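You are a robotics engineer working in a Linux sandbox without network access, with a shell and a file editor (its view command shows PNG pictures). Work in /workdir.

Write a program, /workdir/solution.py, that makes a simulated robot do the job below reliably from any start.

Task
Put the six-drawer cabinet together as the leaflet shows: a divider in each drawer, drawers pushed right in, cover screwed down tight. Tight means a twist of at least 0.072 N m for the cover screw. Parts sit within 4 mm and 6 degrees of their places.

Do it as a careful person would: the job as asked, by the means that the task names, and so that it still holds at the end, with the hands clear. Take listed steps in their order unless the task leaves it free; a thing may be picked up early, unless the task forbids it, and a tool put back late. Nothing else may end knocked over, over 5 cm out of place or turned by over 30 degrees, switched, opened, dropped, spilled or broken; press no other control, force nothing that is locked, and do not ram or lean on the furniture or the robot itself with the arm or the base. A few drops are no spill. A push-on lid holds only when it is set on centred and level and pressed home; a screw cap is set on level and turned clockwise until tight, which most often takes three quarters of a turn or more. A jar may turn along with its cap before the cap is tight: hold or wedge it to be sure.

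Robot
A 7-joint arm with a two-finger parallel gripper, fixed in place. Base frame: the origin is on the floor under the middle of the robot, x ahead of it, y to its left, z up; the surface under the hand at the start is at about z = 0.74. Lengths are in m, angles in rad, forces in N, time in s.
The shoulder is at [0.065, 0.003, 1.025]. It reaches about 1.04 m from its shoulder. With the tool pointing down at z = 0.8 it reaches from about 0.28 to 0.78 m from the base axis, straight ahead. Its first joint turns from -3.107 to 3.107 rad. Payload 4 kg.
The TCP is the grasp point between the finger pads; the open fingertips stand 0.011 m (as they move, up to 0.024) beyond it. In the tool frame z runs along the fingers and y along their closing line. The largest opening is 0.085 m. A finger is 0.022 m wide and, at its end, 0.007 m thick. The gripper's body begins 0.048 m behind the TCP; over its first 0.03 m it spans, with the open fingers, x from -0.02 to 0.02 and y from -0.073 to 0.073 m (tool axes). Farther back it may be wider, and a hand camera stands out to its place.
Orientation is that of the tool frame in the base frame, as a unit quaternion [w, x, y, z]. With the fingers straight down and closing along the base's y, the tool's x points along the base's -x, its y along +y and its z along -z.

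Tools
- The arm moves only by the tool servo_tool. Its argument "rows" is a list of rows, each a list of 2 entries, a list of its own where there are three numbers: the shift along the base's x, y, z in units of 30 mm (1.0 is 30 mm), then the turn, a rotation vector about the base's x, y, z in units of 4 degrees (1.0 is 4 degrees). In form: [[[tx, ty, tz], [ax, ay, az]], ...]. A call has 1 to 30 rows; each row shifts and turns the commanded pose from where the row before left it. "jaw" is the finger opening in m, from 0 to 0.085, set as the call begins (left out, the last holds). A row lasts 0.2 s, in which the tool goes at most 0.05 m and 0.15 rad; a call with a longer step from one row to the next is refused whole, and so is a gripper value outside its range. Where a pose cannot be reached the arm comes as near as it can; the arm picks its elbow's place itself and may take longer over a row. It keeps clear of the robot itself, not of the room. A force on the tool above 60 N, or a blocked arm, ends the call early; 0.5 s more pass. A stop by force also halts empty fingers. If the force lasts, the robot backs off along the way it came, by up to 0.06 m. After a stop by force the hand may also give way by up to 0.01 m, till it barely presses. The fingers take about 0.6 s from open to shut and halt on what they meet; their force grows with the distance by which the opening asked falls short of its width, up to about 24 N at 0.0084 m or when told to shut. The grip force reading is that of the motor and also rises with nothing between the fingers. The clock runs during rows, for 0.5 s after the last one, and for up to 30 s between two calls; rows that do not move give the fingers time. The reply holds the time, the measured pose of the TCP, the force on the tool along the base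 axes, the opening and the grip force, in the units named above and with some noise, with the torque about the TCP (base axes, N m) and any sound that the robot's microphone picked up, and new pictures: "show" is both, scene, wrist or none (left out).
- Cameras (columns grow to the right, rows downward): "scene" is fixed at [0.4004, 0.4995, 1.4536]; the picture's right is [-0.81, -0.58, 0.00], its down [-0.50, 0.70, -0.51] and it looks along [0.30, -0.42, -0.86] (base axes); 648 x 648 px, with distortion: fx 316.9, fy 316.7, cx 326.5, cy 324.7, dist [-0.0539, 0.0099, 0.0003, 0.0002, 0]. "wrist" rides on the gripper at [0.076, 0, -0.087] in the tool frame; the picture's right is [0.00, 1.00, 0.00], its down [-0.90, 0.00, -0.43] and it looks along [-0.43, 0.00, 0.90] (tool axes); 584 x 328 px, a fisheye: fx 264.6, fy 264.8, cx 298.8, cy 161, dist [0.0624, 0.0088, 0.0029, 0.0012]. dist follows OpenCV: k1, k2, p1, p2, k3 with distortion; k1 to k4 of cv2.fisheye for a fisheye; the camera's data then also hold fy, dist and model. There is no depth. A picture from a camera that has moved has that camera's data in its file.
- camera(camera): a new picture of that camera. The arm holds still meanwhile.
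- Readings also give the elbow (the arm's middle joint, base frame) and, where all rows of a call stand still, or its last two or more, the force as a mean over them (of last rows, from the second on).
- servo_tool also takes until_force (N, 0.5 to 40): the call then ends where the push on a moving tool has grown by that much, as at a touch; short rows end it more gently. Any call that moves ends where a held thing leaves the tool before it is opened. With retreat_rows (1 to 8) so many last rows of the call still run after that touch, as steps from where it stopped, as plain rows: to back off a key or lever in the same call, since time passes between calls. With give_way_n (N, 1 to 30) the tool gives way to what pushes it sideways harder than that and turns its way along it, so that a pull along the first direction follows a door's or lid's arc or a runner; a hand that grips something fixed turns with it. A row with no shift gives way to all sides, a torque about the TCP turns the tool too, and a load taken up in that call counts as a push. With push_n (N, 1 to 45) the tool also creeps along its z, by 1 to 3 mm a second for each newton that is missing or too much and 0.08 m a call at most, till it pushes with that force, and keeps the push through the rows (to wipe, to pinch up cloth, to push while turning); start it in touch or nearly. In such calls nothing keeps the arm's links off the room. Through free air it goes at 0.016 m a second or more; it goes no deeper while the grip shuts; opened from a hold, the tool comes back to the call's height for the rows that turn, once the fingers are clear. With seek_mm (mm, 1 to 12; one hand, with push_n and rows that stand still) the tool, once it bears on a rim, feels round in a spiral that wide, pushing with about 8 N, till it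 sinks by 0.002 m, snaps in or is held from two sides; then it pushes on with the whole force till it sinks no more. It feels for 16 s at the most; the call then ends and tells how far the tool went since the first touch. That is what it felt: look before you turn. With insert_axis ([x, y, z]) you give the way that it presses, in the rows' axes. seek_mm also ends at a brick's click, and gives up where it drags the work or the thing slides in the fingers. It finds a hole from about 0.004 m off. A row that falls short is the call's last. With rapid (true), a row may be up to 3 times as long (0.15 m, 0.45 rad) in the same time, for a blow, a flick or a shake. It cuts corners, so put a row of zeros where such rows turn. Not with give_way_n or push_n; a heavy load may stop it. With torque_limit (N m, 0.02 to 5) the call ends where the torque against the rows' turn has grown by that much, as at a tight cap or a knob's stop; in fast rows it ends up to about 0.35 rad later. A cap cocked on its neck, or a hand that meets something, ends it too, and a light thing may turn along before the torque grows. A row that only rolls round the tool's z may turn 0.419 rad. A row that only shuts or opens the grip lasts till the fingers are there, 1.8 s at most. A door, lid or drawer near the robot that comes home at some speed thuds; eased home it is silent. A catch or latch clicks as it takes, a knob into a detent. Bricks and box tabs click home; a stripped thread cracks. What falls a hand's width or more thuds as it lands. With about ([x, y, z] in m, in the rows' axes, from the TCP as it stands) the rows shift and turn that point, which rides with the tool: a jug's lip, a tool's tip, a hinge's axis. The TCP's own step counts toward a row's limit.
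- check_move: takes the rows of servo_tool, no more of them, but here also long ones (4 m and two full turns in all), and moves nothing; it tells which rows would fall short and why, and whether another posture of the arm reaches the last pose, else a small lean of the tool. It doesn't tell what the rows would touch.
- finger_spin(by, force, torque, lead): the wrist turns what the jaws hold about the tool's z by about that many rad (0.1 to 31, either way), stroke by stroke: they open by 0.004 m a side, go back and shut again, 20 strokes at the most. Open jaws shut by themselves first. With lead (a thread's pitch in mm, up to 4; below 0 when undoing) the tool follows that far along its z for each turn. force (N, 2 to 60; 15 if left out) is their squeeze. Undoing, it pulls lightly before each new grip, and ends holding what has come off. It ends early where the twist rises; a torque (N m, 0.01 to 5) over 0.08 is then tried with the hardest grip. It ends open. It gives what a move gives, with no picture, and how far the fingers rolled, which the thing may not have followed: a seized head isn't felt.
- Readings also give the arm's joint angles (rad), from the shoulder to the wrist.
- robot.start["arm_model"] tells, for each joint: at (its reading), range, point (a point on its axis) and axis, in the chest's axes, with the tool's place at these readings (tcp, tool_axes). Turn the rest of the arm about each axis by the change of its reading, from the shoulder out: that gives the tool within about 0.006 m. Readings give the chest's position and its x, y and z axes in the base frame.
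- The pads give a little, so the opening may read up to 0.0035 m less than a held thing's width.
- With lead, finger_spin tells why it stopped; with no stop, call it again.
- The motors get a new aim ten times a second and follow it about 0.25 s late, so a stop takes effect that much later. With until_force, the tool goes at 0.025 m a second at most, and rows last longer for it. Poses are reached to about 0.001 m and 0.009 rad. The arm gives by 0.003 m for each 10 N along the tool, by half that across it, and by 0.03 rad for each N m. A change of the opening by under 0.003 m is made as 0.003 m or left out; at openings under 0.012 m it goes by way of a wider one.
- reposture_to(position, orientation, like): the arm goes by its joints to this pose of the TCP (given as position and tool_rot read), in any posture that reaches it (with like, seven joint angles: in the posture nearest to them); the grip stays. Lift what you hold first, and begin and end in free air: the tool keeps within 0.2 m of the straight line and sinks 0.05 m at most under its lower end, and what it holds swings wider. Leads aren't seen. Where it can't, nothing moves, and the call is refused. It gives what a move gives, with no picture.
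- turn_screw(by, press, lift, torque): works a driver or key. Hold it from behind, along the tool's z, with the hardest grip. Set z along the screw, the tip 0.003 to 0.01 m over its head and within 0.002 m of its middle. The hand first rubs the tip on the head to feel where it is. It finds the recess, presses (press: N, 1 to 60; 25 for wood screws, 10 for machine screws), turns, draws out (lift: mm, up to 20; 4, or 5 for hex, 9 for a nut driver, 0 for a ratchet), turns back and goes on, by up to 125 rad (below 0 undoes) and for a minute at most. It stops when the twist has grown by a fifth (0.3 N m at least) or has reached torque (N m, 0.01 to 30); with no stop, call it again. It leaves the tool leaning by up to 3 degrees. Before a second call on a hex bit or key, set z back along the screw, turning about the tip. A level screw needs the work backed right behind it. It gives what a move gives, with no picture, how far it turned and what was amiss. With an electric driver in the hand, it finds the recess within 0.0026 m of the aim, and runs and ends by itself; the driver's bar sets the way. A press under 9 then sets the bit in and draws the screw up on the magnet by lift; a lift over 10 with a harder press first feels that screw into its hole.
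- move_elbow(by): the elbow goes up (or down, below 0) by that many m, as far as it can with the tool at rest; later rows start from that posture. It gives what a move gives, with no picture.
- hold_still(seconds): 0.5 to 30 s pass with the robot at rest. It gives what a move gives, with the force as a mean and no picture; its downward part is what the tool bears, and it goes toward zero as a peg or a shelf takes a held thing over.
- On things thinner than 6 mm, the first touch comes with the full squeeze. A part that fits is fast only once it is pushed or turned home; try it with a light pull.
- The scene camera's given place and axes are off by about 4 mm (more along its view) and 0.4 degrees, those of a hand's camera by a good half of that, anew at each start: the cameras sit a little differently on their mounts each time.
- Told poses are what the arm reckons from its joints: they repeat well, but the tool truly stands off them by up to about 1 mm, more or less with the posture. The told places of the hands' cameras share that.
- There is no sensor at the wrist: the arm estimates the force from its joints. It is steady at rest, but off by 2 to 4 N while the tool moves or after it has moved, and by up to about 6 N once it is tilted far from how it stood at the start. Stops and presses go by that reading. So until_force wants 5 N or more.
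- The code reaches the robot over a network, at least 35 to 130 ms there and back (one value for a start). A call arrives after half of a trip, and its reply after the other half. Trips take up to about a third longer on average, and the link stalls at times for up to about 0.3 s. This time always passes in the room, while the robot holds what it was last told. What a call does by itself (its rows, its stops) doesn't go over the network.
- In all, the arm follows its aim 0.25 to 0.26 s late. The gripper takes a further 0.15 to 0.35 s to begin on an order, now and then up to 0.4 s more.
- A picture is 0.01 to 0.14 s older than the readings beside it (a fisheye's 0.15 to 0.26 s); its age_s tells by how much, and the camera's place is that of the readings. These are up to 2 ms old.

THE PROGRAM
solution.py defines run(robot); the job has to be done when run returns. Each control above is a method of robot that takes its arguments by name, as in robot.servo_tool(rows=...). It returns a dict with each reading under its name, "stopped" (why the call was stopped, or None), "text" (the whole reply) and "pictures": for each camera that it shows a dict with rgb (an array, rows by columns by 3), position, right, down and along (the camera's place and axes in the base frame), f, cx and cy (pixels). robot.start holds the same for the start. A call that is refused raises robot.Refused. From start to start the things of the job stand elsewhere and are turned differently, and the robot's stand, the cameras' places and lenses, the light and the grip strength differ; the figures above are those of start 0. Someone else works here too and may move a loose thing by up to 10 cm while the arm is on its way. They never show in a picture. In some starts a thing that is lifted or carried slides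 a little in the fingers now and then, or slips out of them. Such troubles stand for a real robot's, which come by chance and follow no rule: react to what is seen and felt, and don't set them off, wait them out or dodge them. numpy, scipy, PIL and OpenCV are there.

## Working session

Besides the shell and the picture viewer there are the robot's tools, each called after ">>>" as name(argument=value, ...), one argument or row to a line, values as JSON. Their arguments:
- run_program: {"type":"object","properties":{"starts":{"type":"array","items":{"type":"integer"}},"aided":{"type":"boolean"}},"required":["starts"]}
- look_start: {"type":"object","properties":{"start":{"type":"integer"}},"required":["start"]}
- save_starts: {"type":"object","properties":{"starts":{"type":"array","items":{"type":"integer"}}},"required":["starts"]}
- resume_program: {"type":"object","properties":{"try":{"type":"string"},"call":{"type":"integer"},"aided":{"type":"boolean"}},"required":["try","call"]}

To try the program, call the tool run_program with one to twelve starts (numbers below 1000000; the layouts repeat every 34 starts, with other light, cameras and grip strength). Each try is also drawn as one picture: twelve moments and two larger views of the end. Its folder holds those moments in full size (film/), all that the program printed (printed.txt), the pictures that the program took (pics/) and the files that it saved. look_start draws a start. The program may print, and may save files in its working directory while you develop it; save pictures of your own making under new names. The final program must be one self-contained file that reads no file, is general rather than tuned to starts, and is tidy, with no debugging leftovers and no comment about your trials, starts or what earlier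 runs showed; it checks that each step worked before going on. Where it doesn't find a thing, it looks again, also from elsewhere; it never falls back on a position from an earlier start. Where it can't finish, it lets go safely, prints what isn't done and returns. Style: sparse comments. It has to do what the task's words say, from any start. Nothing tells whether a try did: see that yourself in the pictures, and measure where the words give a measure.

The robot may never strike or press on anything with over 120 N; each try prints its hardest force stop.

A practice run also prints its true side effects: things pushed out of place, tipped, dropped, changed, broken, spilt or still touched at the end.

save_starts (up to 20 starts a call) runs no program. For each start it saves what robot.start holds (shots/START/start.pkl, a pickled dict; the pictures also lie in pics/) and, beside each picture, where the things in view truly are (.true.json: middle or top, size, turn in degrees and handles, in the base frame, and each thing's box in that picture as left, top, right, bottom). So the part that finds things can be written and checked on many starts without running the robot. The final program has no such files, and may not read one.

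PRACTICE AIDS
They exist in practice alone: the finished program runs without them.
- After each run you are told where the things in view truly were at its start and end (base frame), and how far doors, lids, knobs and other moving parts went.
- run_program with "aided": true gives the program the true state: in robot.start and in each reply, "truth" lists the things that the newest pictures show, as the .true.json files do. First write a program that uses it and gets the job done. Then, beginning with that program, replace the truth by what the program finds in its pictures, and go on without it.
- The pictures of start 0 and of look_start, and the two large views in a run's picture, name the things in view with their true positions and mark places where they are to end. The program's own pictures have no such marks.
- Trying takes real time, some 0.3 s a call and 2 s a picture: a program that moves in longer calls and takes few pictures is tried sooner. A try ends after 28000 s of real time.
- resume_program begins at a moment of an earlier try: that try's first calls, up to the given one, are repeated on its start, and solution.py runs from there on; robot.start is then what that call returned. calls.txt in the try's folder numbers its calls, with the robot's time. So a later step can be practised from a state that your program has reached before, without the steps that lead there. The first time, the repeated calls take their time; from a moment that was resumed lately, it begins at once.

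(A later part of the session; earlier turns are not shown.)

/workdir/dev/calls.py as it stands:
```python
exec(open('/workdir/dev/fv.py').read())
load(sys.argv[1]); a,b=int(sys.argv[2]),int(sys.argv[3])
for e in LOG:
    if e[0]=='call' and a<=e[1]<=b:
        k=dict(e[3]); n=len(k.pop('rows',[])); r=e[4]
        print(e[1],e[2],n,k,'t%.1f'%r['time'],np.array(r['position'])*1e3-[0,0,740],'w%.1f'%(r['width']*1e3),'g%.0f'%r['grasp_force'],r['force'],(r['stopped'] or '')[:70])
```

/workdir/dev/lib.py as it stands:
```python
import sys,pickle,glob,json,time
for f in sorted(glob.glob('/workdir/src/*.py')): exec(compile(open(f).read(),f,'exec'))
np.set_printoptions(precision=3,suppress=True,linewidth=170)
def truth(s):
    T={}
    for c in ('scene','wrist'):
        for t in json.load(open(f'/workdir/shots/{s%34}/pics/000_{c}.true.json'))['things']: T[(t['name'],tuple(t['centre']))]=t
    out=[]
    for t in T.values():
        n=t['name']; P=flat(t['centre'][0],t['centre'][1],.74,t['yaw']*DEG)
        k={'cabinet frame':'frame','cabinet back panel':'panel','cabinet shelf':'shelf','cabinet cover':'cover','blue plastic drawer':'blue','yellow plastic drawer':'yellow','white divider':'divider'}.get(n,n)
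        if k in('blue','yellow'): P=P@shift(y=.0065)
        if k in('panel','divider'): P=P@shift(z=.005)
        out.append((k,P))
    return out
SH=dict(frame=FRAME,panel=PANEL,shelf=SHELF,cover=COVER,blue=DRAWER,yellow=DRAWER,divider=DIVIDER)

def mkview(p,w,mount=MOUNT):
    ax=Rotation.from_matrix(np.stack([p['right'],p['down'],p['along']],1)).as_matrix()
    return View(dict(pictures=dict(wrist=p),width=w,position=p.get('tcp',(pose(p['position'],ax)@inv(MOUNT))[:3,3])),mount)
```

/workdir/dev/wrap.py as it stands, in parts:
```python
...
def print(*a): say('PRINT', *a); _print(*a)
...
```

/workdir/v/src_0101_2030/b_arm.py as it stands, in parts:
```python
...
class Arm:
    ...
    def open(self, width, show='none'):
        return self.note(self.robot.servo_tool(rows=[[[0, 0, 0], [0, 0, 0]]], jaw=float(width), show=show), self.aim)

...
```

>>> run_program(
  starts=[55,17,22,31,33,10],
  aided=true,
)

```text
start 55: the program ran to its end; ended at 2377 s after 781 calls; force stops 0; side effects: none; picture: runs/044_start55/film.png
truly, at the start (base frame, m): cabinet frame middle [0.684, 0.055, 0.786], turned -115.0 degrees; cabinet back panel middle [0.599, -0.185, 0.78], turned -94.0 degrees; cabinet shelf middle [0.739, -0.199, 0.758], turned -113.0 degrees; blue plastic drawer middle [0.473, 0.318, 0.756], turned -92.0 degrees; white divider middle [0.429, 0.222, 0.758], turned -92.0 degrees; blue plastic drawer middle [0.506, 0.557, 0.756], turned -158.0 degrees; white divider middle [0.463, 0.221, 0.758], turned -92.0 degrees; blue plastic drawer middle [0.679, 0.429, 0.756], turned -88.0 degrees; white divider middle [0.497, 0.22, 0.758], turned -92.0 degrees; yellow plastic drawer middle [0.465, 0.429, 0.756], turned -86.0 degrees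; white divider middle [0.531, 0.219, 0.758], turned -92.0 degrees; yellow plastic drawer middle [0.74, 0.288, 0.756], turned -61.0 degrees; white divider middle [0.565, 0.218, 0.758], turned -92.0 degrees; yellow plastic drawer middle [0.715, 0.559, 0.756], turned -104.0 degrees; white divider middle [0.599, 0.217, 0.758], turned -92.0 degrees; cabinet cover middle [0.483, -0.194, 0.762], turned -99.0 degrees
truly, at the end (base frame, m): cabinet frame middle [0.635, 0.037, 0.786], turned -115.0 degrees; cabinet shelf middle [0.633, 0.037, 0.808], turned -115.0 degrees; blue plastic drawer middle [0.652, 0.091, 0.772], turned -115.0 degrees; blue plastic drawer middle [0.628, 0.039, 0.772], turned -115.0 degrees; blue plastic drawer middle [0.605, -0.012, 0.772], turned -115.0 degrees; yellow plastic drawer middle [0.653, 0.091, 0.81], turned -115.0 degrees; yellow plastic drawer middle [0.629, 0.039, 0.81], turned -115.0 degrees; yellow plastic drawer middle [0.605, -0.012, 0.81], turned -115.0 degrees; cabinet cover middle [0.635, 0.037, 0.848], turned 65.0 degrees; cover screw middle [0.595, -0.049, 0.827], turned 156.0 degrees; cover screw middle [0.674, 0.122, 0.827], turned -57.0 degrees; slotted panel block middle [0.598, -0.184, 0.75], turned -93.0 degrees; slotted divider block middle [0.534, 0.219, 0.747], turned -92.0 degrees
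The cabinet is assembled.

start 17: the program ran to its end; ended at 1882 s after 605 calls; force stops 0; side effects: none; picture: runs/044_start17/film.png
truly, at the start (base frame, m): cabinet frame middle [0.693, 0.012, 0.786], turned -131.0 degrees; cabinet back panel middle [0.606, -0.223, 0.78], turned -69.0 degrees; cabinet shelf middle [0.786, -0.258, 0.758], turned -76.0 degrees; blue plastic drawer middle [0.498, 0.268, 0.756], turned -94.0 degrees; white divider middle [0.47, 0.183, 0.758], turned -89.0 degrees; blue plastic drawer middle [0.527, 0.466, 0.756], turned 143.0 degrees; white divider middle [0.504, 0.184, 0.758], turned -89.0 degrees; blue plastic drawer middle [0.655, 0.339, 0.756], turned -86.0 degrees; white divider middle [0.538, 0.184, 0.758], turned -89.0 degrees; yellow plastic drawer middle [0.499, 0.349, 0.756], turned -86.0 degrees; white divider middle [0.572, 0.185, 0.758], turned -89.0 degrees; yellow plastic drawer middle [0.648, 0.264, 0.756], turned -94.0 degrees; white divider middle [0.606, 0.186, 0.758], turned -89.0 degrees; yellow plastic drawer middle [0.728, 0.462, 0.756], turned 68.0 degrees; white divider middle [0.64, 0.186, 0.758], turned -89.0 degrees; cabinet cover middle [0.476, -0.063, 0.762], turned 85.0 degrees
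truly, at the end (base frame, m): cabinet frame middle [0.681, 0.002, 0.786], turned -131.0 degrees; cabinet back panel middle [0.72, -0.032, 0.791], turned 49.0 degrees; blue plastic drawer middle [0.676, 0.007, 0.772], turned -131.0 degrees; blue plastic drawer middle [0.638, -0.035, 0.772], turned -132.0 degrees; blue plastic drawer middle [0.714, 0.05, 0.772], turned -131.0 degrees; yellow plastic drawer middle [0.675, 0.007, 0.81], turned -131.0 degrees; yellow plastic drawer middle [0.714, 0.05, 0.81], turned -131.0 degrees; yellow plastic drawer middle [0.639, -0.036, 0.81], turned -131.0 degrees; cabinet cover middle [0.681, 0.002, 0.848], turned -131.0 degrees; cover screw middle [0.619, -0.069, 0.827], turned -64.0 degrees; cover screw middle [0.743, 0.073, 0.827], turned -62.0 degrees; slotted divider block middle [0.575, 0.185, 0.747], turned -89.0 degrees; slotted panel block middle [0.606, -0.223, 0.75], turned -69.0 degrees
The cabinet is assembled.

start 22: the program ran to its end; ended at 2241 s after 674 calls; force stops 0; side effects: none; picture: runs/044_start22/film.png
truly, at the start (base frame, m): cabinet frame middle [0.74, -0.074, 0.786], turned 8.0 degrees; cabinet back panel middle [0.591, -0.315, 0.78], turned -107.0 degrees; cabinet shelf middle [0.803, -0.272, 0.758], turned -109.0 degrees; blue plastic drawer middle [0.562, 0.219, 0.756], turned -86.0 degrees; white divider middle [0.537, 0.105, 0.758], turned -80.0 degrees; blue plastic drawer middle [0.552, 0.408, 0.756], turned -123.0 degrees; white divider middle [0.57, 0.111, 0.758], turned -80.0 degrees; blue plastic drawer middle [0.69, 0.297, 0.756], turned -96.0 degrees; white divider middle [0.603, 0.117, 0.758], turned -80.0 degrees; yellow plastic drawer middle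 [0.559, 0.301, 0.756], turned -90.0 degrees; white divider middle [0.637, 0.123, 0.758], turned -80.0 degrees; yellow plastic drawer middle [0.719, 0.218, 0.756], turned -90.0 degrees; white divider middle [0.67, 0.129, 0.758], turned -80.0 degrees; yellow plastic drawer middle [0.691, 0.445, 0.756], turned -13.0 degrees; white divider middle [0.704, 0.135, 0.758], turned -80.0 degrees; cabinet cover middle [0.545, -0.078, 0.762], turned 89.0 degrees
truly, at the end (base frame, m): cabinet frame middle [0.69, -0.038, 0.786], turned 98.0 degrees; cabinet back panel middle [0.638, -0.046, 0.791], turned -82.0 degrees; cabinet cover middle [0.69, -0.038, 0.848], turned 98.0 degrees; cover screw middle [0.677, 0.055, 0.827], turned 82.0 degrees; cover screw middle [0.703, -0.131, 0.827], turned -125.0 degrees; slotted divider block middle [0.641, 0.123, 0.747], turned -80.0 degrees
The cabinet is assembled.

start 31: the program ran to its end; ended at 1943 s after 570 calls; force stops 0; side effects: none; picture: runs/044_start31/film.png
truly, at the start (base frame, m): cabinet frame middle [0.722, 0.024, 0.786], turned -85.0 degrees; cabinet back panel middle [0.599, -0.175, 0.78], turned -90.0 degrees; cabinet shelf middle [0.715, -0.193, 0.758], turned -102.0 degrees; blue plastic drawer middle [0.497, 0.297, 0.756], turned -86.0 degrees; white divider middle [0.528, 0.178, 0.758], turned -82.0 degrees; blue plastic drawer middle [0.488, 0.52, 0.756], turned 11.0 degrees; white divider middle [0.562, 0.183, 0.758], turned -82.0 degrees; blue plastic drawer middle [0.744, 0.398, 0.756], turned -96.0 degrees; white divider middle [0.596, 0.187, 0.758], turned -82.0 degrees; yellow plastic drawer middle [0.53, 0.392, 0.756], turned -108.0 degrees; white divider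 middle [0.629, 0.192, 0.758], turned -82.0 degrees; yellow plastic drawer middle [0.637, 0.303, 0.756], turned -90.0 degrees; white divider middle [0.663, 0.197, 0.758], turned -82.0 degrees; yellow plastic drawer middle [0.766, 0.534, 0.756], turned -145.0 degrees; white divider middle [0.697, 0.202, 0.758], turned -82.0 degrees; cabinet cover middle [0.493, -0.204, 0.762], turned -96.0 degrees
truly, at the end (base frame, m): cabinet frame middle [0.689, 0.024, 0.786], turned -85.0 degrees; cabinet shelf middle [0.687, 0.024, 0.808], turned -85.0 degrees; blue plastic drawer middle [0.682, 0.023, 0.772], turned -85.0 degrees; blue plastic drawer middle [0.677, 0.08, 0.772], turned -85.0 degrees; blue plastic drawer middle [0.686, -0.033, 0.772], turned -85.0 degrees; yellow plastic drawer middle [0.682, 0.023, 0.81], turned -85.0 degrees; yellow plastic drawer middle [0.677, 0.079, 0.81], turned -85.0 degrees; yellow plastic drawer middle [0.687, -0.034, 0.81], turned -85.0 degrees; cabinet cover middle [0.689, 0.025, 0.848], turned -85.0 degrees; cover screw middle [0.68, 0.118, 0.827], turned -73.0 degrees; cover screw middle [0.697, -0.069, 0.827], turned -122.0 degrees; slotted panel block middle [0.6, -0.175, 0.75], turned -90.0 degrees; slotted divider block middle [0.633, 0.193, 0.747], turned -82.0 degrees
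The cabinet is assembled.

start 33: the program ran to its end; ended at 2028 s after 636 calls; force stops 0; side effects: none; picture: runs/044_start33/film.png
truly, at the start (base frame, m): cabinet frame middle [0.504, -0.044, 0.786], turned 1.0 degrees; cabinet back panel middle [0.619, -0.23, 0.78], turned -84.0 degrees; cabinet shelf middle [0.745, -0.021, 0.758], turned 70.0 degrees; blue plastic drawer middle [0.481, 0.259, 0.756], turned -96.0 degrees; white divider middle [0.484, 0.146, 0.758], turned -87.0 degrees; blue plastic drawer middle [0.556, 0.508, 0.756], turned -27.0 degrees; white divider middle [0.518, 0.148, 0.758], turned -87.0 degrees; blue plastic drawer middle [0.648, 0.339, 0.756], turned -92.0 degrees; white divider middle [0.552, 0.15, 0.758], turned -87.0 degrees; yellow plastic drawer middle [0.507, 0.374, 0.756], turned -86.0 degrees; white divider middle [0.586, 0.152, 0.758], turned -87.0 degrees; yellow plastic drawer middle [0.62, 0.258, 0.756], turned -83.0 degrees; white divider middle [0.62, 0.154, 0.758], turned -87.0 degrees; yellow plastic drawer middle [0.724, 0.453, 0.756], turned -149.0 degrees; white divider middle [0.654, 0.156, 0.758], turned -87.0 degrees; cabinet cover middle [0.497, -0.245, 0.762], turned -87.0 degrees
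truly, at the end (base frame, m): cabinet frame middle [0.504, -0.045, 0.786], turned 2.0 degrees; cabinet back panel middle [0.503, 0.007, 0.791], turned 2.0 degrees; cabinet cover middle [0.504, -0.045, 0.848], turned 2.0 degrees; slotted divider block middle [0.588, 0.146, 0.747], turned -89.0 degrees; slotted panel block middle [0.619, -0.23, 0.75], turned -83.0 degrees
The cabinet is assembled.

start 10: the program ran to its end; ended at 2071 s after 654 calls; force stops 0; side effects: none; picture: runs/044_start10/film.png
truly, at the start (base frame, m): cabinet frame middle [0.455, 0.031, 0.786], turned 9.0 degrees; cabinet back panel middle [0.62, -0.253, 0.78], turned -79.0 degrees; cabinet shelf middle [0.683, -0.02, 0.758], turned 178.0 degrees; blue plastic drawer middle [0.488, 0.257, 0.756], turned -87.0 degrees; white divider middle [0.414, 0.153, 0.758], turned -83.0 degrees; blue plastic drawer middle [0.473, 0.468, 0.756], turned -10.0 degrees; white divider middle [0.447, 0.157, 0.758], turned -83.0 degrees; blue plastic drawer middle [0.685, 0.371, 0.756], turned -79.0 degrees; white divider middle [0.481, 0.161, 0.758], turned -83.0 degrees; yellow plastic drawer middle [0.526, 0.34, 0.756], turned -90.0 degrees; white divider middle [0.515, 0.165, 0.758], turned -83.0 degrees; yellow plastic drawer middle [0.619, 0.268, 0.756], turned -90.0 degrees; white divider middle [0.548, 0.17, 0.758], turned -83.0 degrees; yellow plastic drawer middle [0.642, 0.49, 0.756], turned 95.0 degrees; white divider middle [0.582, 0.174, 0.758], turned -83.0 degrees; cabinet cover middle [0.428, -0.168, 0.762], turned -88.0 degrees
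truly, at the end (base frame, m): cabinet frame middle [0.454, 0.031, 0.786], turned 9.0 degrees; cabinet back panel middle [0.446, 0.082, 0.791], turned 9.0 degrees; yellow plastic drawer middle [0.456, 0.024, 0.81], turned 9.0 degrees; yellow plastic drawer middle [0.399, 0.015, 0.81], turned 9.0 degrees; yellow plastic drawer middle [0.512, 0.033, 0.81], turned 10.0 degrees; cabinet cover middle [0.454, 0.031, 0.848], turned 9.0 degrees; slotted divider block middle [0.518, 0.166, 0.747], turned -83.0 degrees; slotted panel block middle [0.62, -0.253, 0.75], turned -78.0 degrees; leaflet middle [0.892, 0.051, 0.873], turned -92.0 degrees
The cabinet is assembled.
```

```bash
cd /workdir; for s in 55 17 22 31 33 10; do echo "== $s"; grep -h "MISHAP\|drag\|slide\|push_in\|REFUSED\|END\|cpu" runs/044_start$s/log.txt | cut -c1-150; done
```

```text
== 55
  31   111   MISHAP in insert the back panel has slid in the fingers
  57   176   MISHAP in insert the back panel has slid in the fingers
 116   321   MISHAP in set_down the blue drawer has slipped out
 568  1601 slide 
 574  1623   MISHAP in fetch the screw cannot be taken
 628  1791   MISHAP in set_down the screw has slipped out
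 781  2376 cpu 162 MB 412
== 17
 232   497   MISHAP in insert the yellow drawer has slipped out
 291   678   MISHAP in take the yellow drawer has slipped out
 605  1882 cpu 115 MB 418
== 22
 162   410   MISHAP in insert the shelf has slipped out
 197   524   MISHAP in insert the frame is not where it was
 247   682   MISHAP in insert the frame is not where it was
 315   863   MISHAP in insert the yellow drawer has slipped out
 674  2241 cpu 202 MB 418
== 31
 237   612   MISHAP in take the fingers meet something at the yellow drawer
 362   916   MISHAP in fetch the screw cannot be taken
 570  1943 cpu 113 MB 284
== 33
 478  1362   MISHAP in tighten the screw does not stand in its hole
 636  2028 cpu 163 MB 300
== 10
 199   494   MISHAP in take the yellow drawer has slipped out
 290   710   MISHAP in insert the cover has slipped out
 507  1503   MISHAP in set_down the screw has slipped out
 654  2070 cpu 150 MB 437
```

```bash
cd /workdir; cat dev/endv.py; grep -h "head " runs/044_start{55,17,22,31,33,10}/log.txt | awk '{printf "%s ", $4}'
```

```text
import sys,glob,cv2,numpy as np,re
rows=[]
for run in sys.argv[1:]:
  for d in sorted(glob.glob('runs/'+run)):
    calls=[l.split() for l in open(d+'/calls.txt')]
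    spins=[(int(c[0]),float(c[1])) for c in calls if c[3]=='finger_spin']
    print(d,'spins',[(a,round(b-float(calls[a-2][1]))) for a,b in spins],'repost',sum(c[3]=='reposture_to' for c in calls))
    pics=sorted(glob.glob(d+'/pics/*_wrist.png'),key=lambda p:int(re.findall(r'(\d+)_wrist',p)[0]))
    f=cv2.imread(sorted(glob.glob(d+'/film/*.png'))[-1])
    row=[cv2.resize(f[200:500,150:600],(492,328))]+[cv2.imread(p)[:,100:500] for p in pics[-2:]]
    rows.append(np.hstack(row))
cv2.imwrite('v/a.png',np.vstack(rows))
7.9 6.1 4.2 3.2 3.1 8.1 6.6 4.3 3.3 3.4 8.0 6.2 4.8 3.7 4.8 3.3 7.9 6.1 4.2 1.8 8.4 6.5 4.6 3.4 3.5 8.0 5.9 4.1 3.1 3.0 8.0 6.4 4.4 2.9 3.2 8.0 6.3 4.1 3.0 3.0 7.7 6.0 5.9 2.9 2.9 None None 7.9 6.0 3.9 3.2 3.3 8.0 5.9 4.5 3.4 3.4 7.8 6.1 4.1 3.0 
```

```bash
cd /workdir; awk '$1>=440 && $1<=540' runs/044_start33/log.txt | grep -v "found \|facing" | cut -c1-150 | head -90
```

```text
 440  1284 set_down 
 443  1292 release 
 445  1295    fit 1430 SCREW (-0.8 0.0 -0.0 | 0.0 -0.0 0.5) 0.74/51
 445  1295    fit 1431 SCREW (0.8 -0.4 0.0 | 0.0 0.0 -0.6) 0.58/48
 445  1295    lying [0.6997, 0.0494] 100 0.74 0.9
 445  1295    fit 1432 SCREW (-0.4 -0.5 0.0 | 0.0 0.0 0.1) 0.74/51
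 445  1295    fit 1433 SCREW (-0.1 -0.0 -0.0 | 0.0 0.0 0.0) 0.74/51
 445  1295    fit 1434 SCREW (-0.4 -0.5 0.0 | 0.0 0.0 0.1) 0.74/51
 445  1295 take screw w8 c0.72 None
 447  1306    fit 1440 SCREW (-1.1 -0.4 0.0 | 0.0 -0.0 -1.1) 0.74/53
 447  1306    fit 1441 SCREW (-0.5 0.1 -0.0 | 0.0 -0.0 1.2) 0.48/52
 447  1306    lying [0.7, 0.0479] 99 0.74 0.82
 447  1306    fit 1442 SCREW (0.1 -1.0 0.0 | 0.0 0.0 -0.3) 0.72/53
 447  1306    fit 1443 SCREW (-0.1 -0.1 -0.0 | 0.0 0.0 -0.1) 0.75/53
 447  1306    fit 1444 SCREW (-0.1 -0.1 -0.0 | 0.0 0.0 -0.1) 0.75/53
 449  1310    fit 1450 SCREW (0.7 1.4 -0.0 | -0.0 -0.0 0.8) 0.77/55
 460  1319    settle 1.00 -> 0.25 in 10
 462  1321    fit 1478 SCREW (0.7 -0.4 0.0 | 0.8 0.8 0.0) 0.58/46
 462  1321    fit 1479 SCREW (1.0 -0.4 -0.0 | 0.8 0.1 0.0) 0.59/46
 463  1323 feel_in cover 
 464  1328    fit 1485 SCREW (-0.2 -0.4 -0.0 | 0.9 -0.4 0.0) 0.69/46
 464  1328    fit 1486 SCREW (-0.3 -0.4 -0.0 | 0.8 -0.2 0.0) 0.67/46
 464  1328    fit 1487 whole90 (-0.5 -0.8 -0.2 | 0.0 -0.0 -0.1) 0.89/161
 464  1328    fit 1488 COVER (-0.0 -0.0 -0.0 | 0.0 -0.0 -0.0) 0.89/161
 466  1333   touch row 9: z126.7
 467  1334    fit 1496 whole90 (0.1 0.4 0.0 | 0.0 0.0 0.1) 0.83/145
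 467  1334    fit 1497 COVER (0.0 0.0 0.0 | 0.0 0.0 0.0) 0.83/145
 467  1334    fit 1498 SCREW (0.1 0.1 0.0 | -0.4 -0.6 0.0) 0.72/46
 470  1336    settle 0.47 -> 0.25 in 2
 471  1340   touch row 11 z119.0
 471  1340 release cover
 473  1342 tighten screw cover 
 474  1346    fit 1514 whole90 (-0.2 -1.5 -0.5 | -0.0 0.0 0.3) 0.69/655
 474  1346    fit 1515 COVER (-0.0 0.1 -0.0 | 0.0 0.0 0.1) 0.75/355
 475  1352    fit 1519 whole90 (0.3 0.0 0.1 | -0.0 -0.0 0.2) 0.63/683
 475  1352    fit 1520 COVER (-0.0 0.0 0.0 | 0.0 -0.0 -0.1) 0.71/339
 475  1352    fit 1521 HEAD (-0.6 -1.0 -2.5 | -0.0 0.0 0.0) 0.32/48
 475  1352 head None
 476  1354    fit 1525 whole90 (-0.3 -0.2 0.0 | -0.0 0.0 -0.1) 0.87/244
 476  1354    fit 1526 COVER (-0.0 -0.0 0.0 | 0.0 0.0 0.1) 0.92/218
 477  1358    fit 1530 whole90 (-0.2 0.0 0.0 | 0.0 -0.0 0.0) 0.79/153
 477  1358    fit 1531 COVER (-0.0 -0.0 0.0 | 0.0 -0.0 0.0) 0.80/146
 478  1362    fit 1535 whole90 (0.2 -0.4 -0.2 | -0.0 0.0 -0.1) 0.69/782
 478  1362    fit 1536 COVER (-0.1 0.0 -0.0 | 0.0 0.0 0.0) 0.73/371
 478  1362    fit 1537 HEAD (-0.1 -1.0 -2.7 | -0.0 -0.0 0.0) 0.35/72
 478  1362 head None
 478  1362   MISHAP in tighten the screw does not stand in its hole
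 478  1362 recover 
 490  1391 screw_in cover 
 490  1391 screw_in cover 
 490  1391 find_screw
 493  1409    fit 1582 RACK (-0.7 -1.7 -0.0 | -0.0 0.0 -0.1) 0.84/691
 493  1409    fit 1583 SCREW (-0.8 -0.0 -0.0 | 0.0 -0.0 0.0) 0.28/81
 493  1409    fit 1584 SCREW (-0.1 0.4 0.0 | -0.6 -0.6 -0.0) 0.24/84
 493  1409    fit 1585 SCREW (-0.1 0.3 0.0 | -0.8 0.2 0.0) 0.25/82
 493  1409    fit 1586 SCREW (-0.0 0.1 0.0 | -0.9 -0.0 0.0) 0.26/78
 493  1409    fit 1587 SCREW (0.2 -0.0 -0.0 | 0.1 2.7 -0.0) 0.24/81
 493  1409    fit 1588 SCREW (0.0 -0.3 0.0 | 0.1 -0.1 0.0) 0.22/85
 493  1409    fit 1589 SCREW (-0.0 -0.3 0.1 | 1.4 -0.6 0.0) 0.27/85
 493  1409    fit 1590 SCREW (0.1 0.0 0.0 | -1.2 0.7 -0.0) 0.24/87
 493  1409    fit 1591 SCREW (0.0 0.4 0.1 | -0.3 0.8 0.0) 0.23/85
 493  1409    fit 1592 SCREW (0.1 0.1 0.0 | 0.0 0.0 -0.0) 0.27/76
 493  1409    fit 1593 SCREW (-0.0 0.3 0.1 | -0.5 -0.3 -0.0) 0.24/80
 493  1409    fit 1594 SCREW (-0.1 0.2 0.0 | -0.1 -0.2 0.0) 0.25/82
 493  1409    fit 1595 SCREW (0.1 0.1 0.0 | 0.3 1.1 -0.0) 0.25/80
 493  1409    fit 1596 SCREW (-0.0 -0.1 0.0 | -0.1 -0.4 0.0) 0.28/81
 493  1409    fit 1597 SCREW (0.3 -0.2 0.0 | 0.6 2.6 -0.0) 0.27/80
 493  1409    fit 1598 SCREW (-0.1 -0.3 -0.0 | 2.0 -0.8 0.0) 0.29/78
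 493  1409    fit 1599 SCREW (-0.0 -0.0 -0.0 | 0.3 -0.6 0.0) 0.30/78
 493  1409    fit 1600 SCREW (-0.0 0.3 -0.0 | -0.6 -0.1 -0.0) 0.26/82
 504  1436 specks table [(4.5, 0.752, -0.386), (3.5, 0.64, -0.186), (2.9, 0.648, -0.21), (2.7, 0.716, 0.134), (2.7, 0.612, -0.038), (2.4, 0.656, -0.28
 504  1436 specks teal [(4.8, 0.42, -0.05), (2.7, 0.572, -0.098)]
 504  1436 specks wood [(3.5, 0.548, 0.178), (3.4, 0.548, 0.166), (3.1, 0.46, 0.174), (2.8, 0.512, 0.154), (2.8, 0.7, 0.186), (2.7, 0.512, 0.166)]
 504  1436 specks wood [(2.4, 0.616, -0.214), (2.2, 0.62, -0.242), (1.9, 0.612, -0.182)]
 507  1458    fit 1642 SCREW (0.2 1.1 0.0 | -0.0 0.0 -1.1) 0.38/84
 507  1458    fit 1643 SCREW (0.3 0.9 -0.0 | -0.0 0.0 -0.0) 0.45/96
 507  1458    lying [0.7533, -0.385] -150 0.45 0.68
 507  1458    fit 1644 SCREW (-6.8 1.5 0.0 | -0.0 -0.0 0.0) 0.25/82
 507  1458    fit 1645 SCREW (0.2 2.4 0.0 | 0.0 0.0 0.0) 0.32/82
 511  1478    fit 1656 SCREW (-0.5 -0.0 -0.0 | 0.0 -0.0 -0.1) 0.24/79
 511  1478    fit 1657 SCREW (-0.7 -0.0 0.0 | -0.0 -0.0 -1.2) 0.28/79
 511  1478    lying [0.6365, -0.1855] -75 0.24 0.72
 511  1478    fit 1658 SCREW (1.0 1.7 -0.0 | -0.0 0.0 -0.0) 0.22/70
 511  1478    fit 1659 SCREW (-6.3 -0.3 -0.0 | -0.0 -0.0 0.0) 0.48/5
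 515  1498    fit 1670 SCREW (-0.4 0.2 -0.0 | 0.0 -0.0 -1.0) 0.31/72
 515  1498    fit 1671 SCREW (-0.4 0.1 0.0 | -0.0 -0.0 -0.5) 0.27/81
 515  1498    lying [0.64, -0.2182] 99 0.31 0.65
 515  1498    fit 1672 SCREW (-1.4 -0.4 0.0 | -0.0 -0.0 -0.0) 0.26/41
 515  1498    fit 1673 SCREW (0.0 0.0 0.0 | 0.0 0.0 0.0) 0.00/0
 519  1516    fit 1684 SCREW (-0.1 -0.5 -0.0 | 0.0 -0.0 0.7) 0.49/104
```

```bash
cd /workdir; cat dev/sc.py; python dev/calls.py 044_start33 462 476 | cut -c1-200
```

```text
# sc.py scale half run idx... [run idx...]  crops round logged fits (plain | overlay)
exec(open('/workdir/dev/fv.py').read())
sc,h=float(sys.argv[1]),int(sys.argv[2]); ims=[]
for a in sys.argv[3:]:
    if 'start' in a: load(a); continue
    sh,T,vs,_,pv,oth,r=args(int(a))
    for v in vs:
        u=np.rint(v.project(apply(r[0],sh.centre))).astype(int).clip(h,[584-h,328-h]); bx=(u[0]-h,u[1]-h,u[0]+h,u[1]+h)
        ims+=[draw(v,[],bx,sc,a),draw(v,[(sh,r[0])],bx,sc,'%.2f'%r[1],oth)]
sheet(ims,int(1450/(2*h*sc))//2*2)
462 servo_tool 1 {'jaw': 0.0, 'show': 'wrist'} t1321.0 [697.4  71.4  22.2] w8.7 g29 [-6.2, 0.3, 13.1] 
463 servo_tool 5 {'show': 'none'} t1322.7 [696.1  69.6  51.5] w8.7 g29 [-3.0, -0.4, 0.5] 
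464 servo_tool 25 {'show': 'wrist'} t1328.3 [425.6 -47.7 155. ] w8.7 g29 [-1.9, -0.6, -0.5] 
465 servo_tool 6 {'show': 'none'} t1330.2 [425.6 -40.9 130.7] w8.7 g29 [-1.6, 0.1, 1.5] 
466 servo_tool 15 {'show': 'none', 'until_force': 5} t1332.6 [425.7 -40.8 126.7] w8.7 g29 [-2.0, -1.4, 0.0] stopped in row 9: the force on the tool changed by as much as was aske
467 servo_tool 2 {'show': 'wrist'} t1333.6 [425.8 -40.8 126.7] w8.7 g28 [-1.9, -1.4, -0.2] 
468 servo_tool 3 {'show': 'none'} t1334.9 [426.1 -46.3 127.7] w8.7 g28 [-0.7, 1.5, -1.7] 
469 servo_tool 1 {'show': 'none'} t1335.7 [426.2 -46.5 128.8] w8.7 g29 [-1.5, 1.7, -1.9] 
470 servo_tool 1 {'show': 'none'} t1336.5 [426.1 -46.4 127.7] w8.7 g29 [-1.2, 0.8, -1.8] 
471 servo_tool 11 {'show': 'none', 'until_force': 5} t1339.7 [426.7 -46.2 119. ] w8.7 g29 [-2.2, -1.3, -0.1] stopped in row 11: the force on the tool changed by as much as was ask
472 servo_tool 1 {'jaw': 0.0205, 'show': 'none'} t1340.9 [426.7 -46.2 119. ] w20.9 g0 [-2.3, -0.8, -0.2] 
473 servo_tool 3 {'show': 'none'} t1342.2 [426.1 -46.6 139.2] w20.9 g0 [-2.2, -0.4, -0.8] 
474 servo_tool 14 {'show': 'wrist', 'jaw': 0.03} t1345.6 [410.6 -45.9 136.7] w29.6 g0 [-3.1, -0.1, -0.6] 
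475 servo_tool 28 {'show': 'wrist', 'jaw': 0.03} t1351.9 [410.3 -49.  136.9] w29.6 g0 [-2.3, -1.0, 1.1] 
476 servo_tool 9 {'show': 'wrist', 'jaw': 0.03} t1354.4 [410.5 -48.5 136.5] w29.6 g0 [-1.9, 1.5, -1.5] 
```

```bash
cd /workdir; ls runs/044_start33/pics | grep -E "^(46[2-9]|47[0-8])" ; python - <<'P'
import cv2,numpy as np
ims=[cv2.resize(cv2.imread('runs/044_start33/pics/%d_wrist.png'%i)[90:328,150:450],None,fx=1.6,fy=1.6,interpolation=cv2.INTER_CUBIC) for i in (464,467,474,475,476,477)]
cv2.imwrite('v/a.png',np.vstack([np.hstack(ims[:3]),np.hstack(ims[3:])]))
P
python - <<'P'
import re,glob
for d in sorted(glob.glob('/workdir/runs/0[34]*/log.txt')):
    L=open(d).read().split('\n'); out=[]; on=0
    for l in L:
        t=l[11:].strip()
        if t.startswith('feel_in'): on=1; z=[]
        elif on and t.startswith('touch'): z.append(float(t.split('z')[-1]))
        elif on and (t.startswith('release') or 'MISHAP' in t):
            on=0; out.append('%s%s'%([round(z[0]-a,1) for a in z[1:]] if z else '', '' if t.startswith('release') else 'X'))
        elif 'does not stand' in t: out.append('FELL')
    if out: print(d[14:-8],' '.join(out))
P
```

```text
463_wrist.json
463_wrist.png
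465_wrist.json
465_wrist.png
469_wrist.json
469_wrist.png
470_wrist.json
470_wrist.png
471_wrist.json
471_wrist.png
472_wrist.json
472_wrist.png
473_wrist.json
473_wrist.png
474_wrist.json
474_wrist.png
475_wrist.json
475_wrist.png
476_wrist.json
476_wrist.png
477_wrist.json
477_wrist.png
478_wrist.json
478_wrist.png
036_start15 [-0.1, 0.0, 0.0, 0.0, -0.1, -0.2, 0.0, 0.1, 0.2, 0.0, 9.0] [-0.3, 3.9, 3.8, 4.0, 3.9, 3.8, 7.4]
036_start16 [9.1] [3.8]
036_start17 [] []
036_start18 [] X [7.0]
037_start19 X [] []
037_start20 X []
037_start21 X [] [-1.7, -2.2, -1.4, -2.2, -2.1, -2.0, -2.0, -0.4, -0.1, -0.8, 1.4, 0.4, 2.8, 4.8, 5.9, 8.5, 6.0, 7.0]X
037_start23 [1.1, 6.9] []
037_start24 X [0.8, 0.8, 0.7, 0.6, 0.5, 0.9, 0.5, 0.8, 0.7, 0.7, 0.9, 0.5, 0.8, 0.8, 0.3, 4.9, 4.3, 9.2] []
038_start22 [8.8] []
038_start25 [] []
038_start26 [8.7] [0.0, -0.2, 0.0, 3.8, 4.0, 3.6, 3.9, 3.8]
038_start27 [4.4] [3.5, 3.6]
038_start28 [] []
038_start32 [] []
039_start1 [3.8, 3.6, 3.9, 7.4] [4.1, 4.1, 4.2, 4.1, 4.2, 3.9, 4.3, 4.0]
039_start2 [5.8] [0.2, 0.2, 0.1, 0.3, 0.1, 0.0, 0.2, 0.4, 0.3, 0.3, 0.2, 0.2, 0.0, 0.2, 0.1, 0.4, 0.3, 0.2]X [3.7, 9.3]
039_start29 [8.8] [4.0]
039_start30 [] []
039_start31 [] []
039_start33 [0.0, 0.0, 0.2, 0.0, 0.1, 0.1, -0.2, 7.7] [-0.4, -0.2]
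041_start21 [] []
041_start55 [0.0, -0.2, -0.1, 0.1, -0.1, -0.2, -0.1, 0.0, 0.2, 0.0, 0.1, -0.1, -0.1, 0.1, 0.0, 0.1, 0.3, 0.2]X [] FELL
044_start10 [4.0, 4.1, 4.7, 9.3] [0.3, 0.0, 0.5]
044_start17 [] [0.3, 0.0, 0.0, -0.1, 7.4]
044_start22 [9.4] []
044_start31 [] []
044_start33 [] [7.7] FELL [4.0, 3.8, 3.9, 3.7, 3.8, 3.9, 3.8, 3.9, 6.9]
044_start55 [] [4.2, 4.0, 4.1, 3.8][ WARN:0@0.009] global loadsave.cpp:275 findDecoder imread_('runs/044_start33/pics/464_wrist.png'): can't open/read file: check file path/integrity
Traceback (most recent call last):
  File "<stdin>", line 2, in <module>
TypeError: 'NoneType' object is not subscriptable
```

```bash
cd /workdir; python dev/sc.py 2.4 75 044_start33 1485 1498 1521 1537; cat dev/fv.py | head -40
```

```text
# fv.py run scale cols box(x0,y0,x1,y1|auto|full) idx...   overlay logged fits (cN = plain picture of call N)
exec(open('/workdir/dev/lib.py').read())
def load(run):
    global LOG,PIC
    import os
    d=glob.glob(f'/workdir/runs/*{run}')[-1] if not os.path.isdir(run) else run
    LOG=pickle.load(open(d+'/log.pkl','rb')); PIC={e[1]:(e[2],e[3],d) for e in LOG if e[0]=='view'}
def view(call,cam=None,mount=MOUNT):
    p,w,d=PIC[call]; p=dict(p); f=sorted(glob.glob(d+'/pics/*_wrist.png'),key=lambda x:int(x.split('/')[-1].split('_')[0])); calls=sorted(PIC)
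    best=[x for x in f if np.allclose(json.load(open(x[:-3]+'json'))['position'],p['position'],atol=6e-5)] if len(f)!=len(calls)+1 else [f[calls.index(call)+1]]
    p['rgb']=cv2.imread(best[0])[:,:,::-1].copy(); v=mkview(p,w,mount); v.call=call
    if cam is not None: v.camera=cam
    return v
class O:
    def __init__(s,n,T): s.shape=globals()[n]; s.pose=T
def args(i):
    _,call,n,T,vs,doubt,pivot,oth,r=LOG[i]
    if isinstance(n,str): sh=globals()[n]
    else: sh=copy.copy(FRAME); sh.boxes,sh.points,sh.tangents=n
    return sh,T,[view(*v) for v in vs],doubt,pivot,[O(*o) for o in oth],r
def draw(v,items,box,sc,text='',others=()):
    x0,y0,x1,y1=box; im=v.image[y0:y1,x0:x1,::-1]; im=(im/np.percentile(im,99))**0.7
    im=cv2.resize(np.clip(im*255,0,255).astype(np.uint8),None,fx=sc,fy=sc,interpolation=cv2.INTER_CUBIC)
    for sh,T in items:
        e=Edges(v,sh,T,others,2); e.match(0.7); m=e.weights*np.exp(-np.linalg.norm(e.found-e.pixels,axis=1)**2)
        for u,k in zip(e.pixels,m): cv2.circle(im,tuple(np.round(((u-[x0,y0]+0.5)*sc-0.5)*16).astype(int)),14,(0,255,0) if k>.4 else (0,0,255),-1,cv2.LINE_AA,4)
    cv2.putText(im,text,(5,18),0,0.6,(0,0,255),2); return im
def sheet(ims,cols,out='/workdir/v/a.png'):
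    while len(ims)%cols: ims.append(np.zeros_like(ims[0]))
    cv2.imwrite(out,np.vstack([np.hstack(ims[i:i+cols]) for i in range(0,len(ims),cols)]))
if __name__=='__main__' and sys.argv[0].endswith('fv.py'):
    load(sys.argv[1]); sc=float(sys.argv[2]); box=(0,0,584,328) if sys.argv[4]=='full' else tuple(map(int,sys.argv[4].split(','))); ims=[]
    for a in sys.argv[5:]:
        if a[0]=='c': ims.append(draw(view(int(a[1:])),[],box,sc,a))
        else:
            A=[args(int(i)) for i in a.split('+')]; ims.append(draw(A[0][2][0],[(q[0],q[6][0]) for q in A],box,sc,a,A[0][5] if len(A)==1 else ()))
    sheet(ims,int(sys.argv[3]))
```

View /workdir/v/a.png

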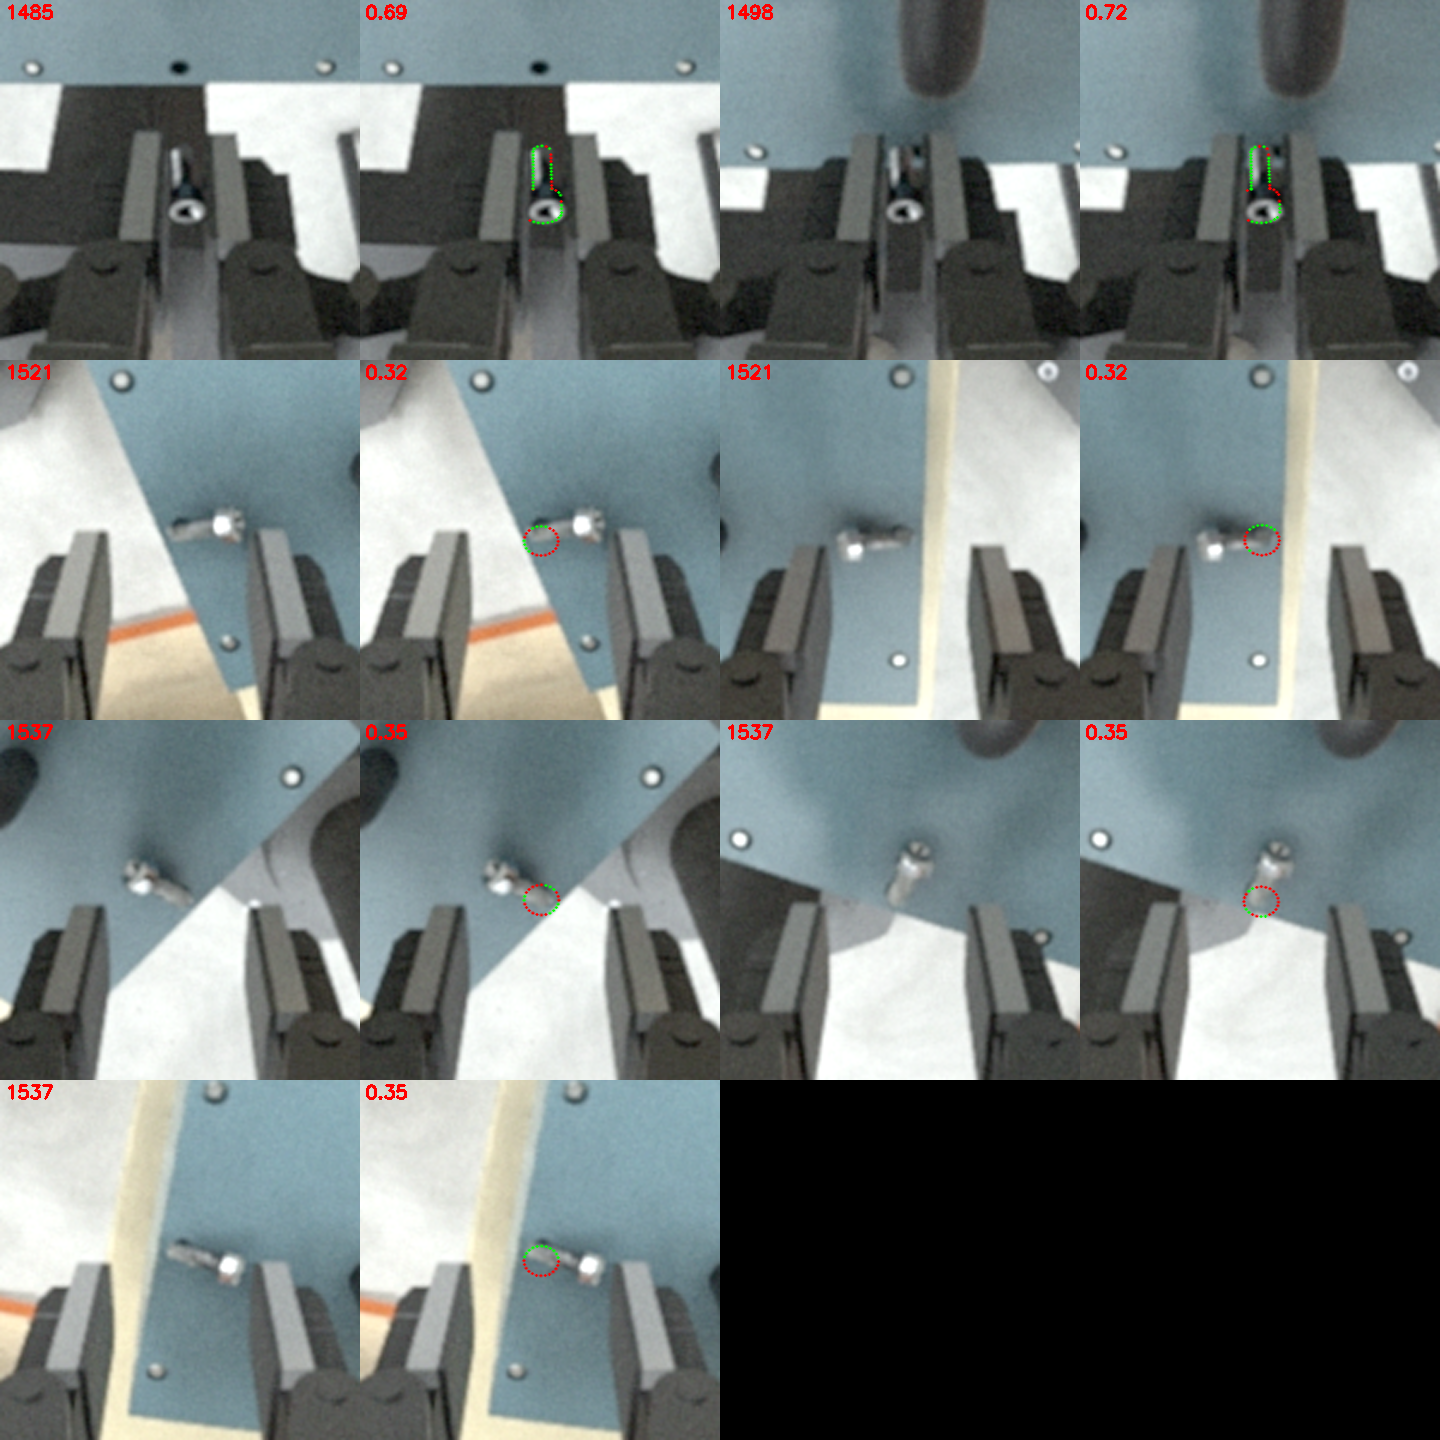

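```bash
cd /workdir; awk '$1>=150 && $1<=275' runs/044_start22/log.txt | grep -v "facing\|settle" | cut -c1-170 | head -90
```

```text
 151   381    fit 478 DIVIDER (-0.0 -0.1 -0.0 | -0.0 0.0 -0.0) 0.83/20
 151   381 release blue drawer
 153   384    fit 484 whole49 (0.2 -0.0 -0.2 | 0.0 -0.0 -0.1) 0.68/586
 153   384    fit 485 DRAWER (-0.0 0.1 -0.0 | 0.0 0.0 -0.2) 0.62/282
 153   384    fit 486 DIVIDER (0.4 -0.4 -0.0 | 0.0 0.0 0.2) 0.92/42
 153   384   =>  divider (57.6 -1.5 18.9 | 0.0 0.0 -0.3)
 153   384 inspect 
 156   396    fit 495 whole49 (-0.4 -1.2 0.2 | 0.0 0.0 0.1) 0.66/618
 156   396    fit 496 FRAME (0.2 -0.4 -0.0 | 0.0 -0.0 -0.1) 0.68/537
 156   396    fit 497 DRAWER (1.4 -0.3 -0.0 | 0.0 -0.0 -0.0) 0.65/459
 156   396    fit 498 DIVIDER (0.1 -0.2 0.0 | -0.0 -0.0 -0.0) 0.72/107
 156   396    fit 499 DRAWER (0.7 -0.1 -0.0 | -0.0 0.0 -0.0) 0.61/542
 156   396    fit 500 DIVIDER (-1.3 0.0 0.0 | -0.0 -0.0 -0.3) 0.73/112
 156   396    fit 501 DRAWER (0.1 -0.1 0.0 | -0.0 0.0 0.4) 0.69/384
 156   396    fit 502 DIVIDER (0.2 -0.1 0.0 | -0.0 0.0 -0.2) 0.79/73
 156   396 take shelf w60 c0.80 None
 157   402    fit 507 SHELF (-0.2 0.3 -0.4 | 0.0 -0.0 0.1) 0.73/590
 160   408    HELD 515 SHELF (0.4 -0.0 -0.4 | 0.1 0.2 0.0) 0.81/424
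 161   410 insert frame  
 162   410   ! servo_tool z76 stopped in row 1: the held thing left the tool; the commande 
 162   410   MISHAP in insert the shelf has slipped out
 162   410 recover 
 174   437 hunt shelf
 179   465 LOCATE 569 shelf spot [776.0, -254.0, 771.0] at [802.1, -270.5, 757.7] up [-0.0, -0.01, 1.0] merit 0.69 9s
 179   465    fit 570 SHELF (0.8 -0.0 0.0 | 0.0 -0.0 -0.2) 0.65/2144
 179   465 found frame 0.59(690,-38,98) cover 0.83(517,-143,89) yello 0.69(565,302,-90) yello 0.72(726,218,-90) yello 0.67(693,451,-13) rack 0.80(620,120,-80) stand 0.81(
 179   465 inspect 
 183   494    fit 582 whole49 (-1.3 -0.9 -0.5 | 0.0 0.0 -0.2) 0.66/596
 183   494    fit 583 FRAME (0.2 -0.4 -0.0 | 0.0 -0.0 -0.1) 0.69/542
 183   494    fit 584 DRAWER (-0.5 -0.1 0.0 | 0.0 0.0 0.0) 0.68/472
 183   494    fit 585 DIVIDER (-0.2 0.1 0.0 | -0.0 -0.0 0.2) 0.79/101
 183   494    fit 586 DRAWER (-0.4 -0.0 0.0 | -0.0 0.0 0.2) 0.65/577
 183   494    fit 587 DIVIDER (-0.3 0.1 0.0 | -0.0 -0.0 -0.2) 0.74/106
 183   494    fit 588 DRAWER (0.1 0.1 0.0 | -0.0 0.0 -0.0) 0.72/391
 183   494    fit 589 DIVIDER (0.2 -0.0 0.0 | -0.0 0.0 -0.2) 0.79/65
 183   494 take shelf w60 c0.80 None
 184   501    fit 594 SHELF (-1.5 0.1 0.1 | 0.0 -0.0 0.1) 0.73/586
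 187   506    HELD 602 SHELF (0.6 -0.1 -0.0 | 0.1 0.2 -0.0) 0.77/425
 188   508 insert frame  
 189   512    HELD 608 SHELF (0.1 0.0 -0.1 | -0.1 0.2 -0.0) 0.75/423
 189   512    fit 609 whole49 (1.0 2.1 0.0 | -0.0 0.0 -0.0) 0.71/23
 189   512    fit 610 FRAME (0.1 -0.0 0.0 | 0.0 0.0 -0.0) 0.88/12
 190   515    HELD 614 SHELF (0.0 0.0 -0.1 | 0.0 0.0 0.0) 0.77/423
 190   515    fit 615 whole49 (-0.4 -0.3 -0.1 | -0.0 0.0 0.2) 0.87/40
 190   515    fit 616 FRAME (-0.1 -0.0 -0.0 | 0.0 -0.0 0.0) 0.90/20
 194   520   touch row 5: z119.2
 195   520    HELD 628 SHELF (0.0 -0.0 -0.1 | -0.0 0.0 0.0) 0.76/423
 197   524    HELD 634 SHELF (0.0 0.0 0.0 | -0.0 0.1 -0.0) 0.74/423
 197   524    fit 635 whole49 (-0.0 -0.0 -0.0 | -0.0 0.0 -0.0) 0.00/0
 197   524   MISHAP in insert the frame is not where it was
 197   524 recover 
 197   524 lay_down
 199   536   touch row 25 z31.4
 199   536 release 
 213   568 hunt shelf
 218   597 LOCATE 694 shelf spot [776.0, 338.0, 771.0] at [800.1, 348.6, 758.3] up [-0.0, -0.01, 1.0] merit 0.62 7s
 218   597 found frame 0.62(690,-38,98) cover 0.81(517,-143,89) yello 0.70(566,302,-90) yello 0.68(725,218,-90) yello 0.64(693,451,-13) rack 0.77(620,121,-80) stand 0.86(
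 218   597 fetch shelf 
 218   597 transfer shelf 0 w3 c0.20 (2, 300, 0) 
 218   597 take shelf w3 c0.20 (2, 300, 0)
 220   623    fit 700 SHELF (0.2 0.1 -0.9 | 0.1 -0.3 0.0) 0.74/621
 231   634    HELD 725 SHELF (-0.8 -0.1 0.0 | 0.1 0.4 0.1) 0.74/468
 232   636 set_down 
 233   639    HELD 731 SHELF (-0.1 -0.1 -0.1 | -0.2 0.2 -0.0) 0.80/469
 235   644 release 
 237   646    fit 741 SHELF (-0.2 0.1 0.2 | -0.0 -0.0 -0.2) 0.68/575
 237   646 inspect 
 241   664    fit 753 whole49 (-2.1 -1.3 0.4 | 0.0 0.0 -0.1) 0.67/615
 241   664    fit 754 FRAME (0.2 -0.6 0.0 | 0.0 -0.0 -0.1) 0.71/538
 241   664    fit 755 DRAWER (0.6 -0.5 -0.0 | -0.0 -0.0 0.0) 0.62/458
 241   664    fit 756 DIVIDER (0.0 -0.1 0.0 | -0.0 -0.0 -0.0) 0.66/99
 241   664    fit 757 DRAWER (0.5 -0.5 0.0 | -0.0 0.0 -0.2) 0.58/525
 241   664    fit 758 DIVIDER (-0.1 -0.2 0.0 | -0.0 0.0 -0.1) 0.56/98
 241   664    fit 759 DRAWER (0.1 -0.7 0.0 | -0.0 0.0 0.2) 0.68/388
 241   664    fit 760 DIVIDER (0.5 0.0 -0.0 | -0.0 0.0 -0.1) 0.77/60
 241   664 take shelf w60 c0.80 None
 242   669    fit 765 SHELF (0.2 0.1 0.1 | -0.0 -0.0 0.1) 0.74/590
 245   674    HELD 773 SHELF (-0.7 -0.2 -0.5 | -0.1 0.0 0.1) 0.76/424
 246   676 insert frame  
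 247   682    HELD 779 SHELF (0.3 0.0 0.2 | 0.1 0.3 -0.1) 0.74/424
 247   682    fit 780 whole49 (-0.0 0.0 -0.0 | -0.0 0.0 0.0) 0.00/0
 247   682   MISHAP in insert the frame is not where it was
 247   682 recover 
 247   682 lay_down
 249   691   touch row 25 z31.7
 249   691 release 
 263   720 hunt shelf
 267   745 LOCATE 837 shelf spot [728.0, -286.0, 771.0] at [739.4, -289.5, 757.7] up [0.0, 0.0, 1.0] merit 0.66 8s
 267   745    fit 838 SHELF (0.1 -0.0 0.0 | 0.0 -0.0 -0.0) 0.63/2830
 267   745 found frame 0.58(690,-39,98) cover 0.82(518,-143,89) yello 0.66(565,301,-90) yello 0.66(725,218,-90) yello 0.67(693,451,-13) rack 0.81(621,121,-80) stand 0.88(
```

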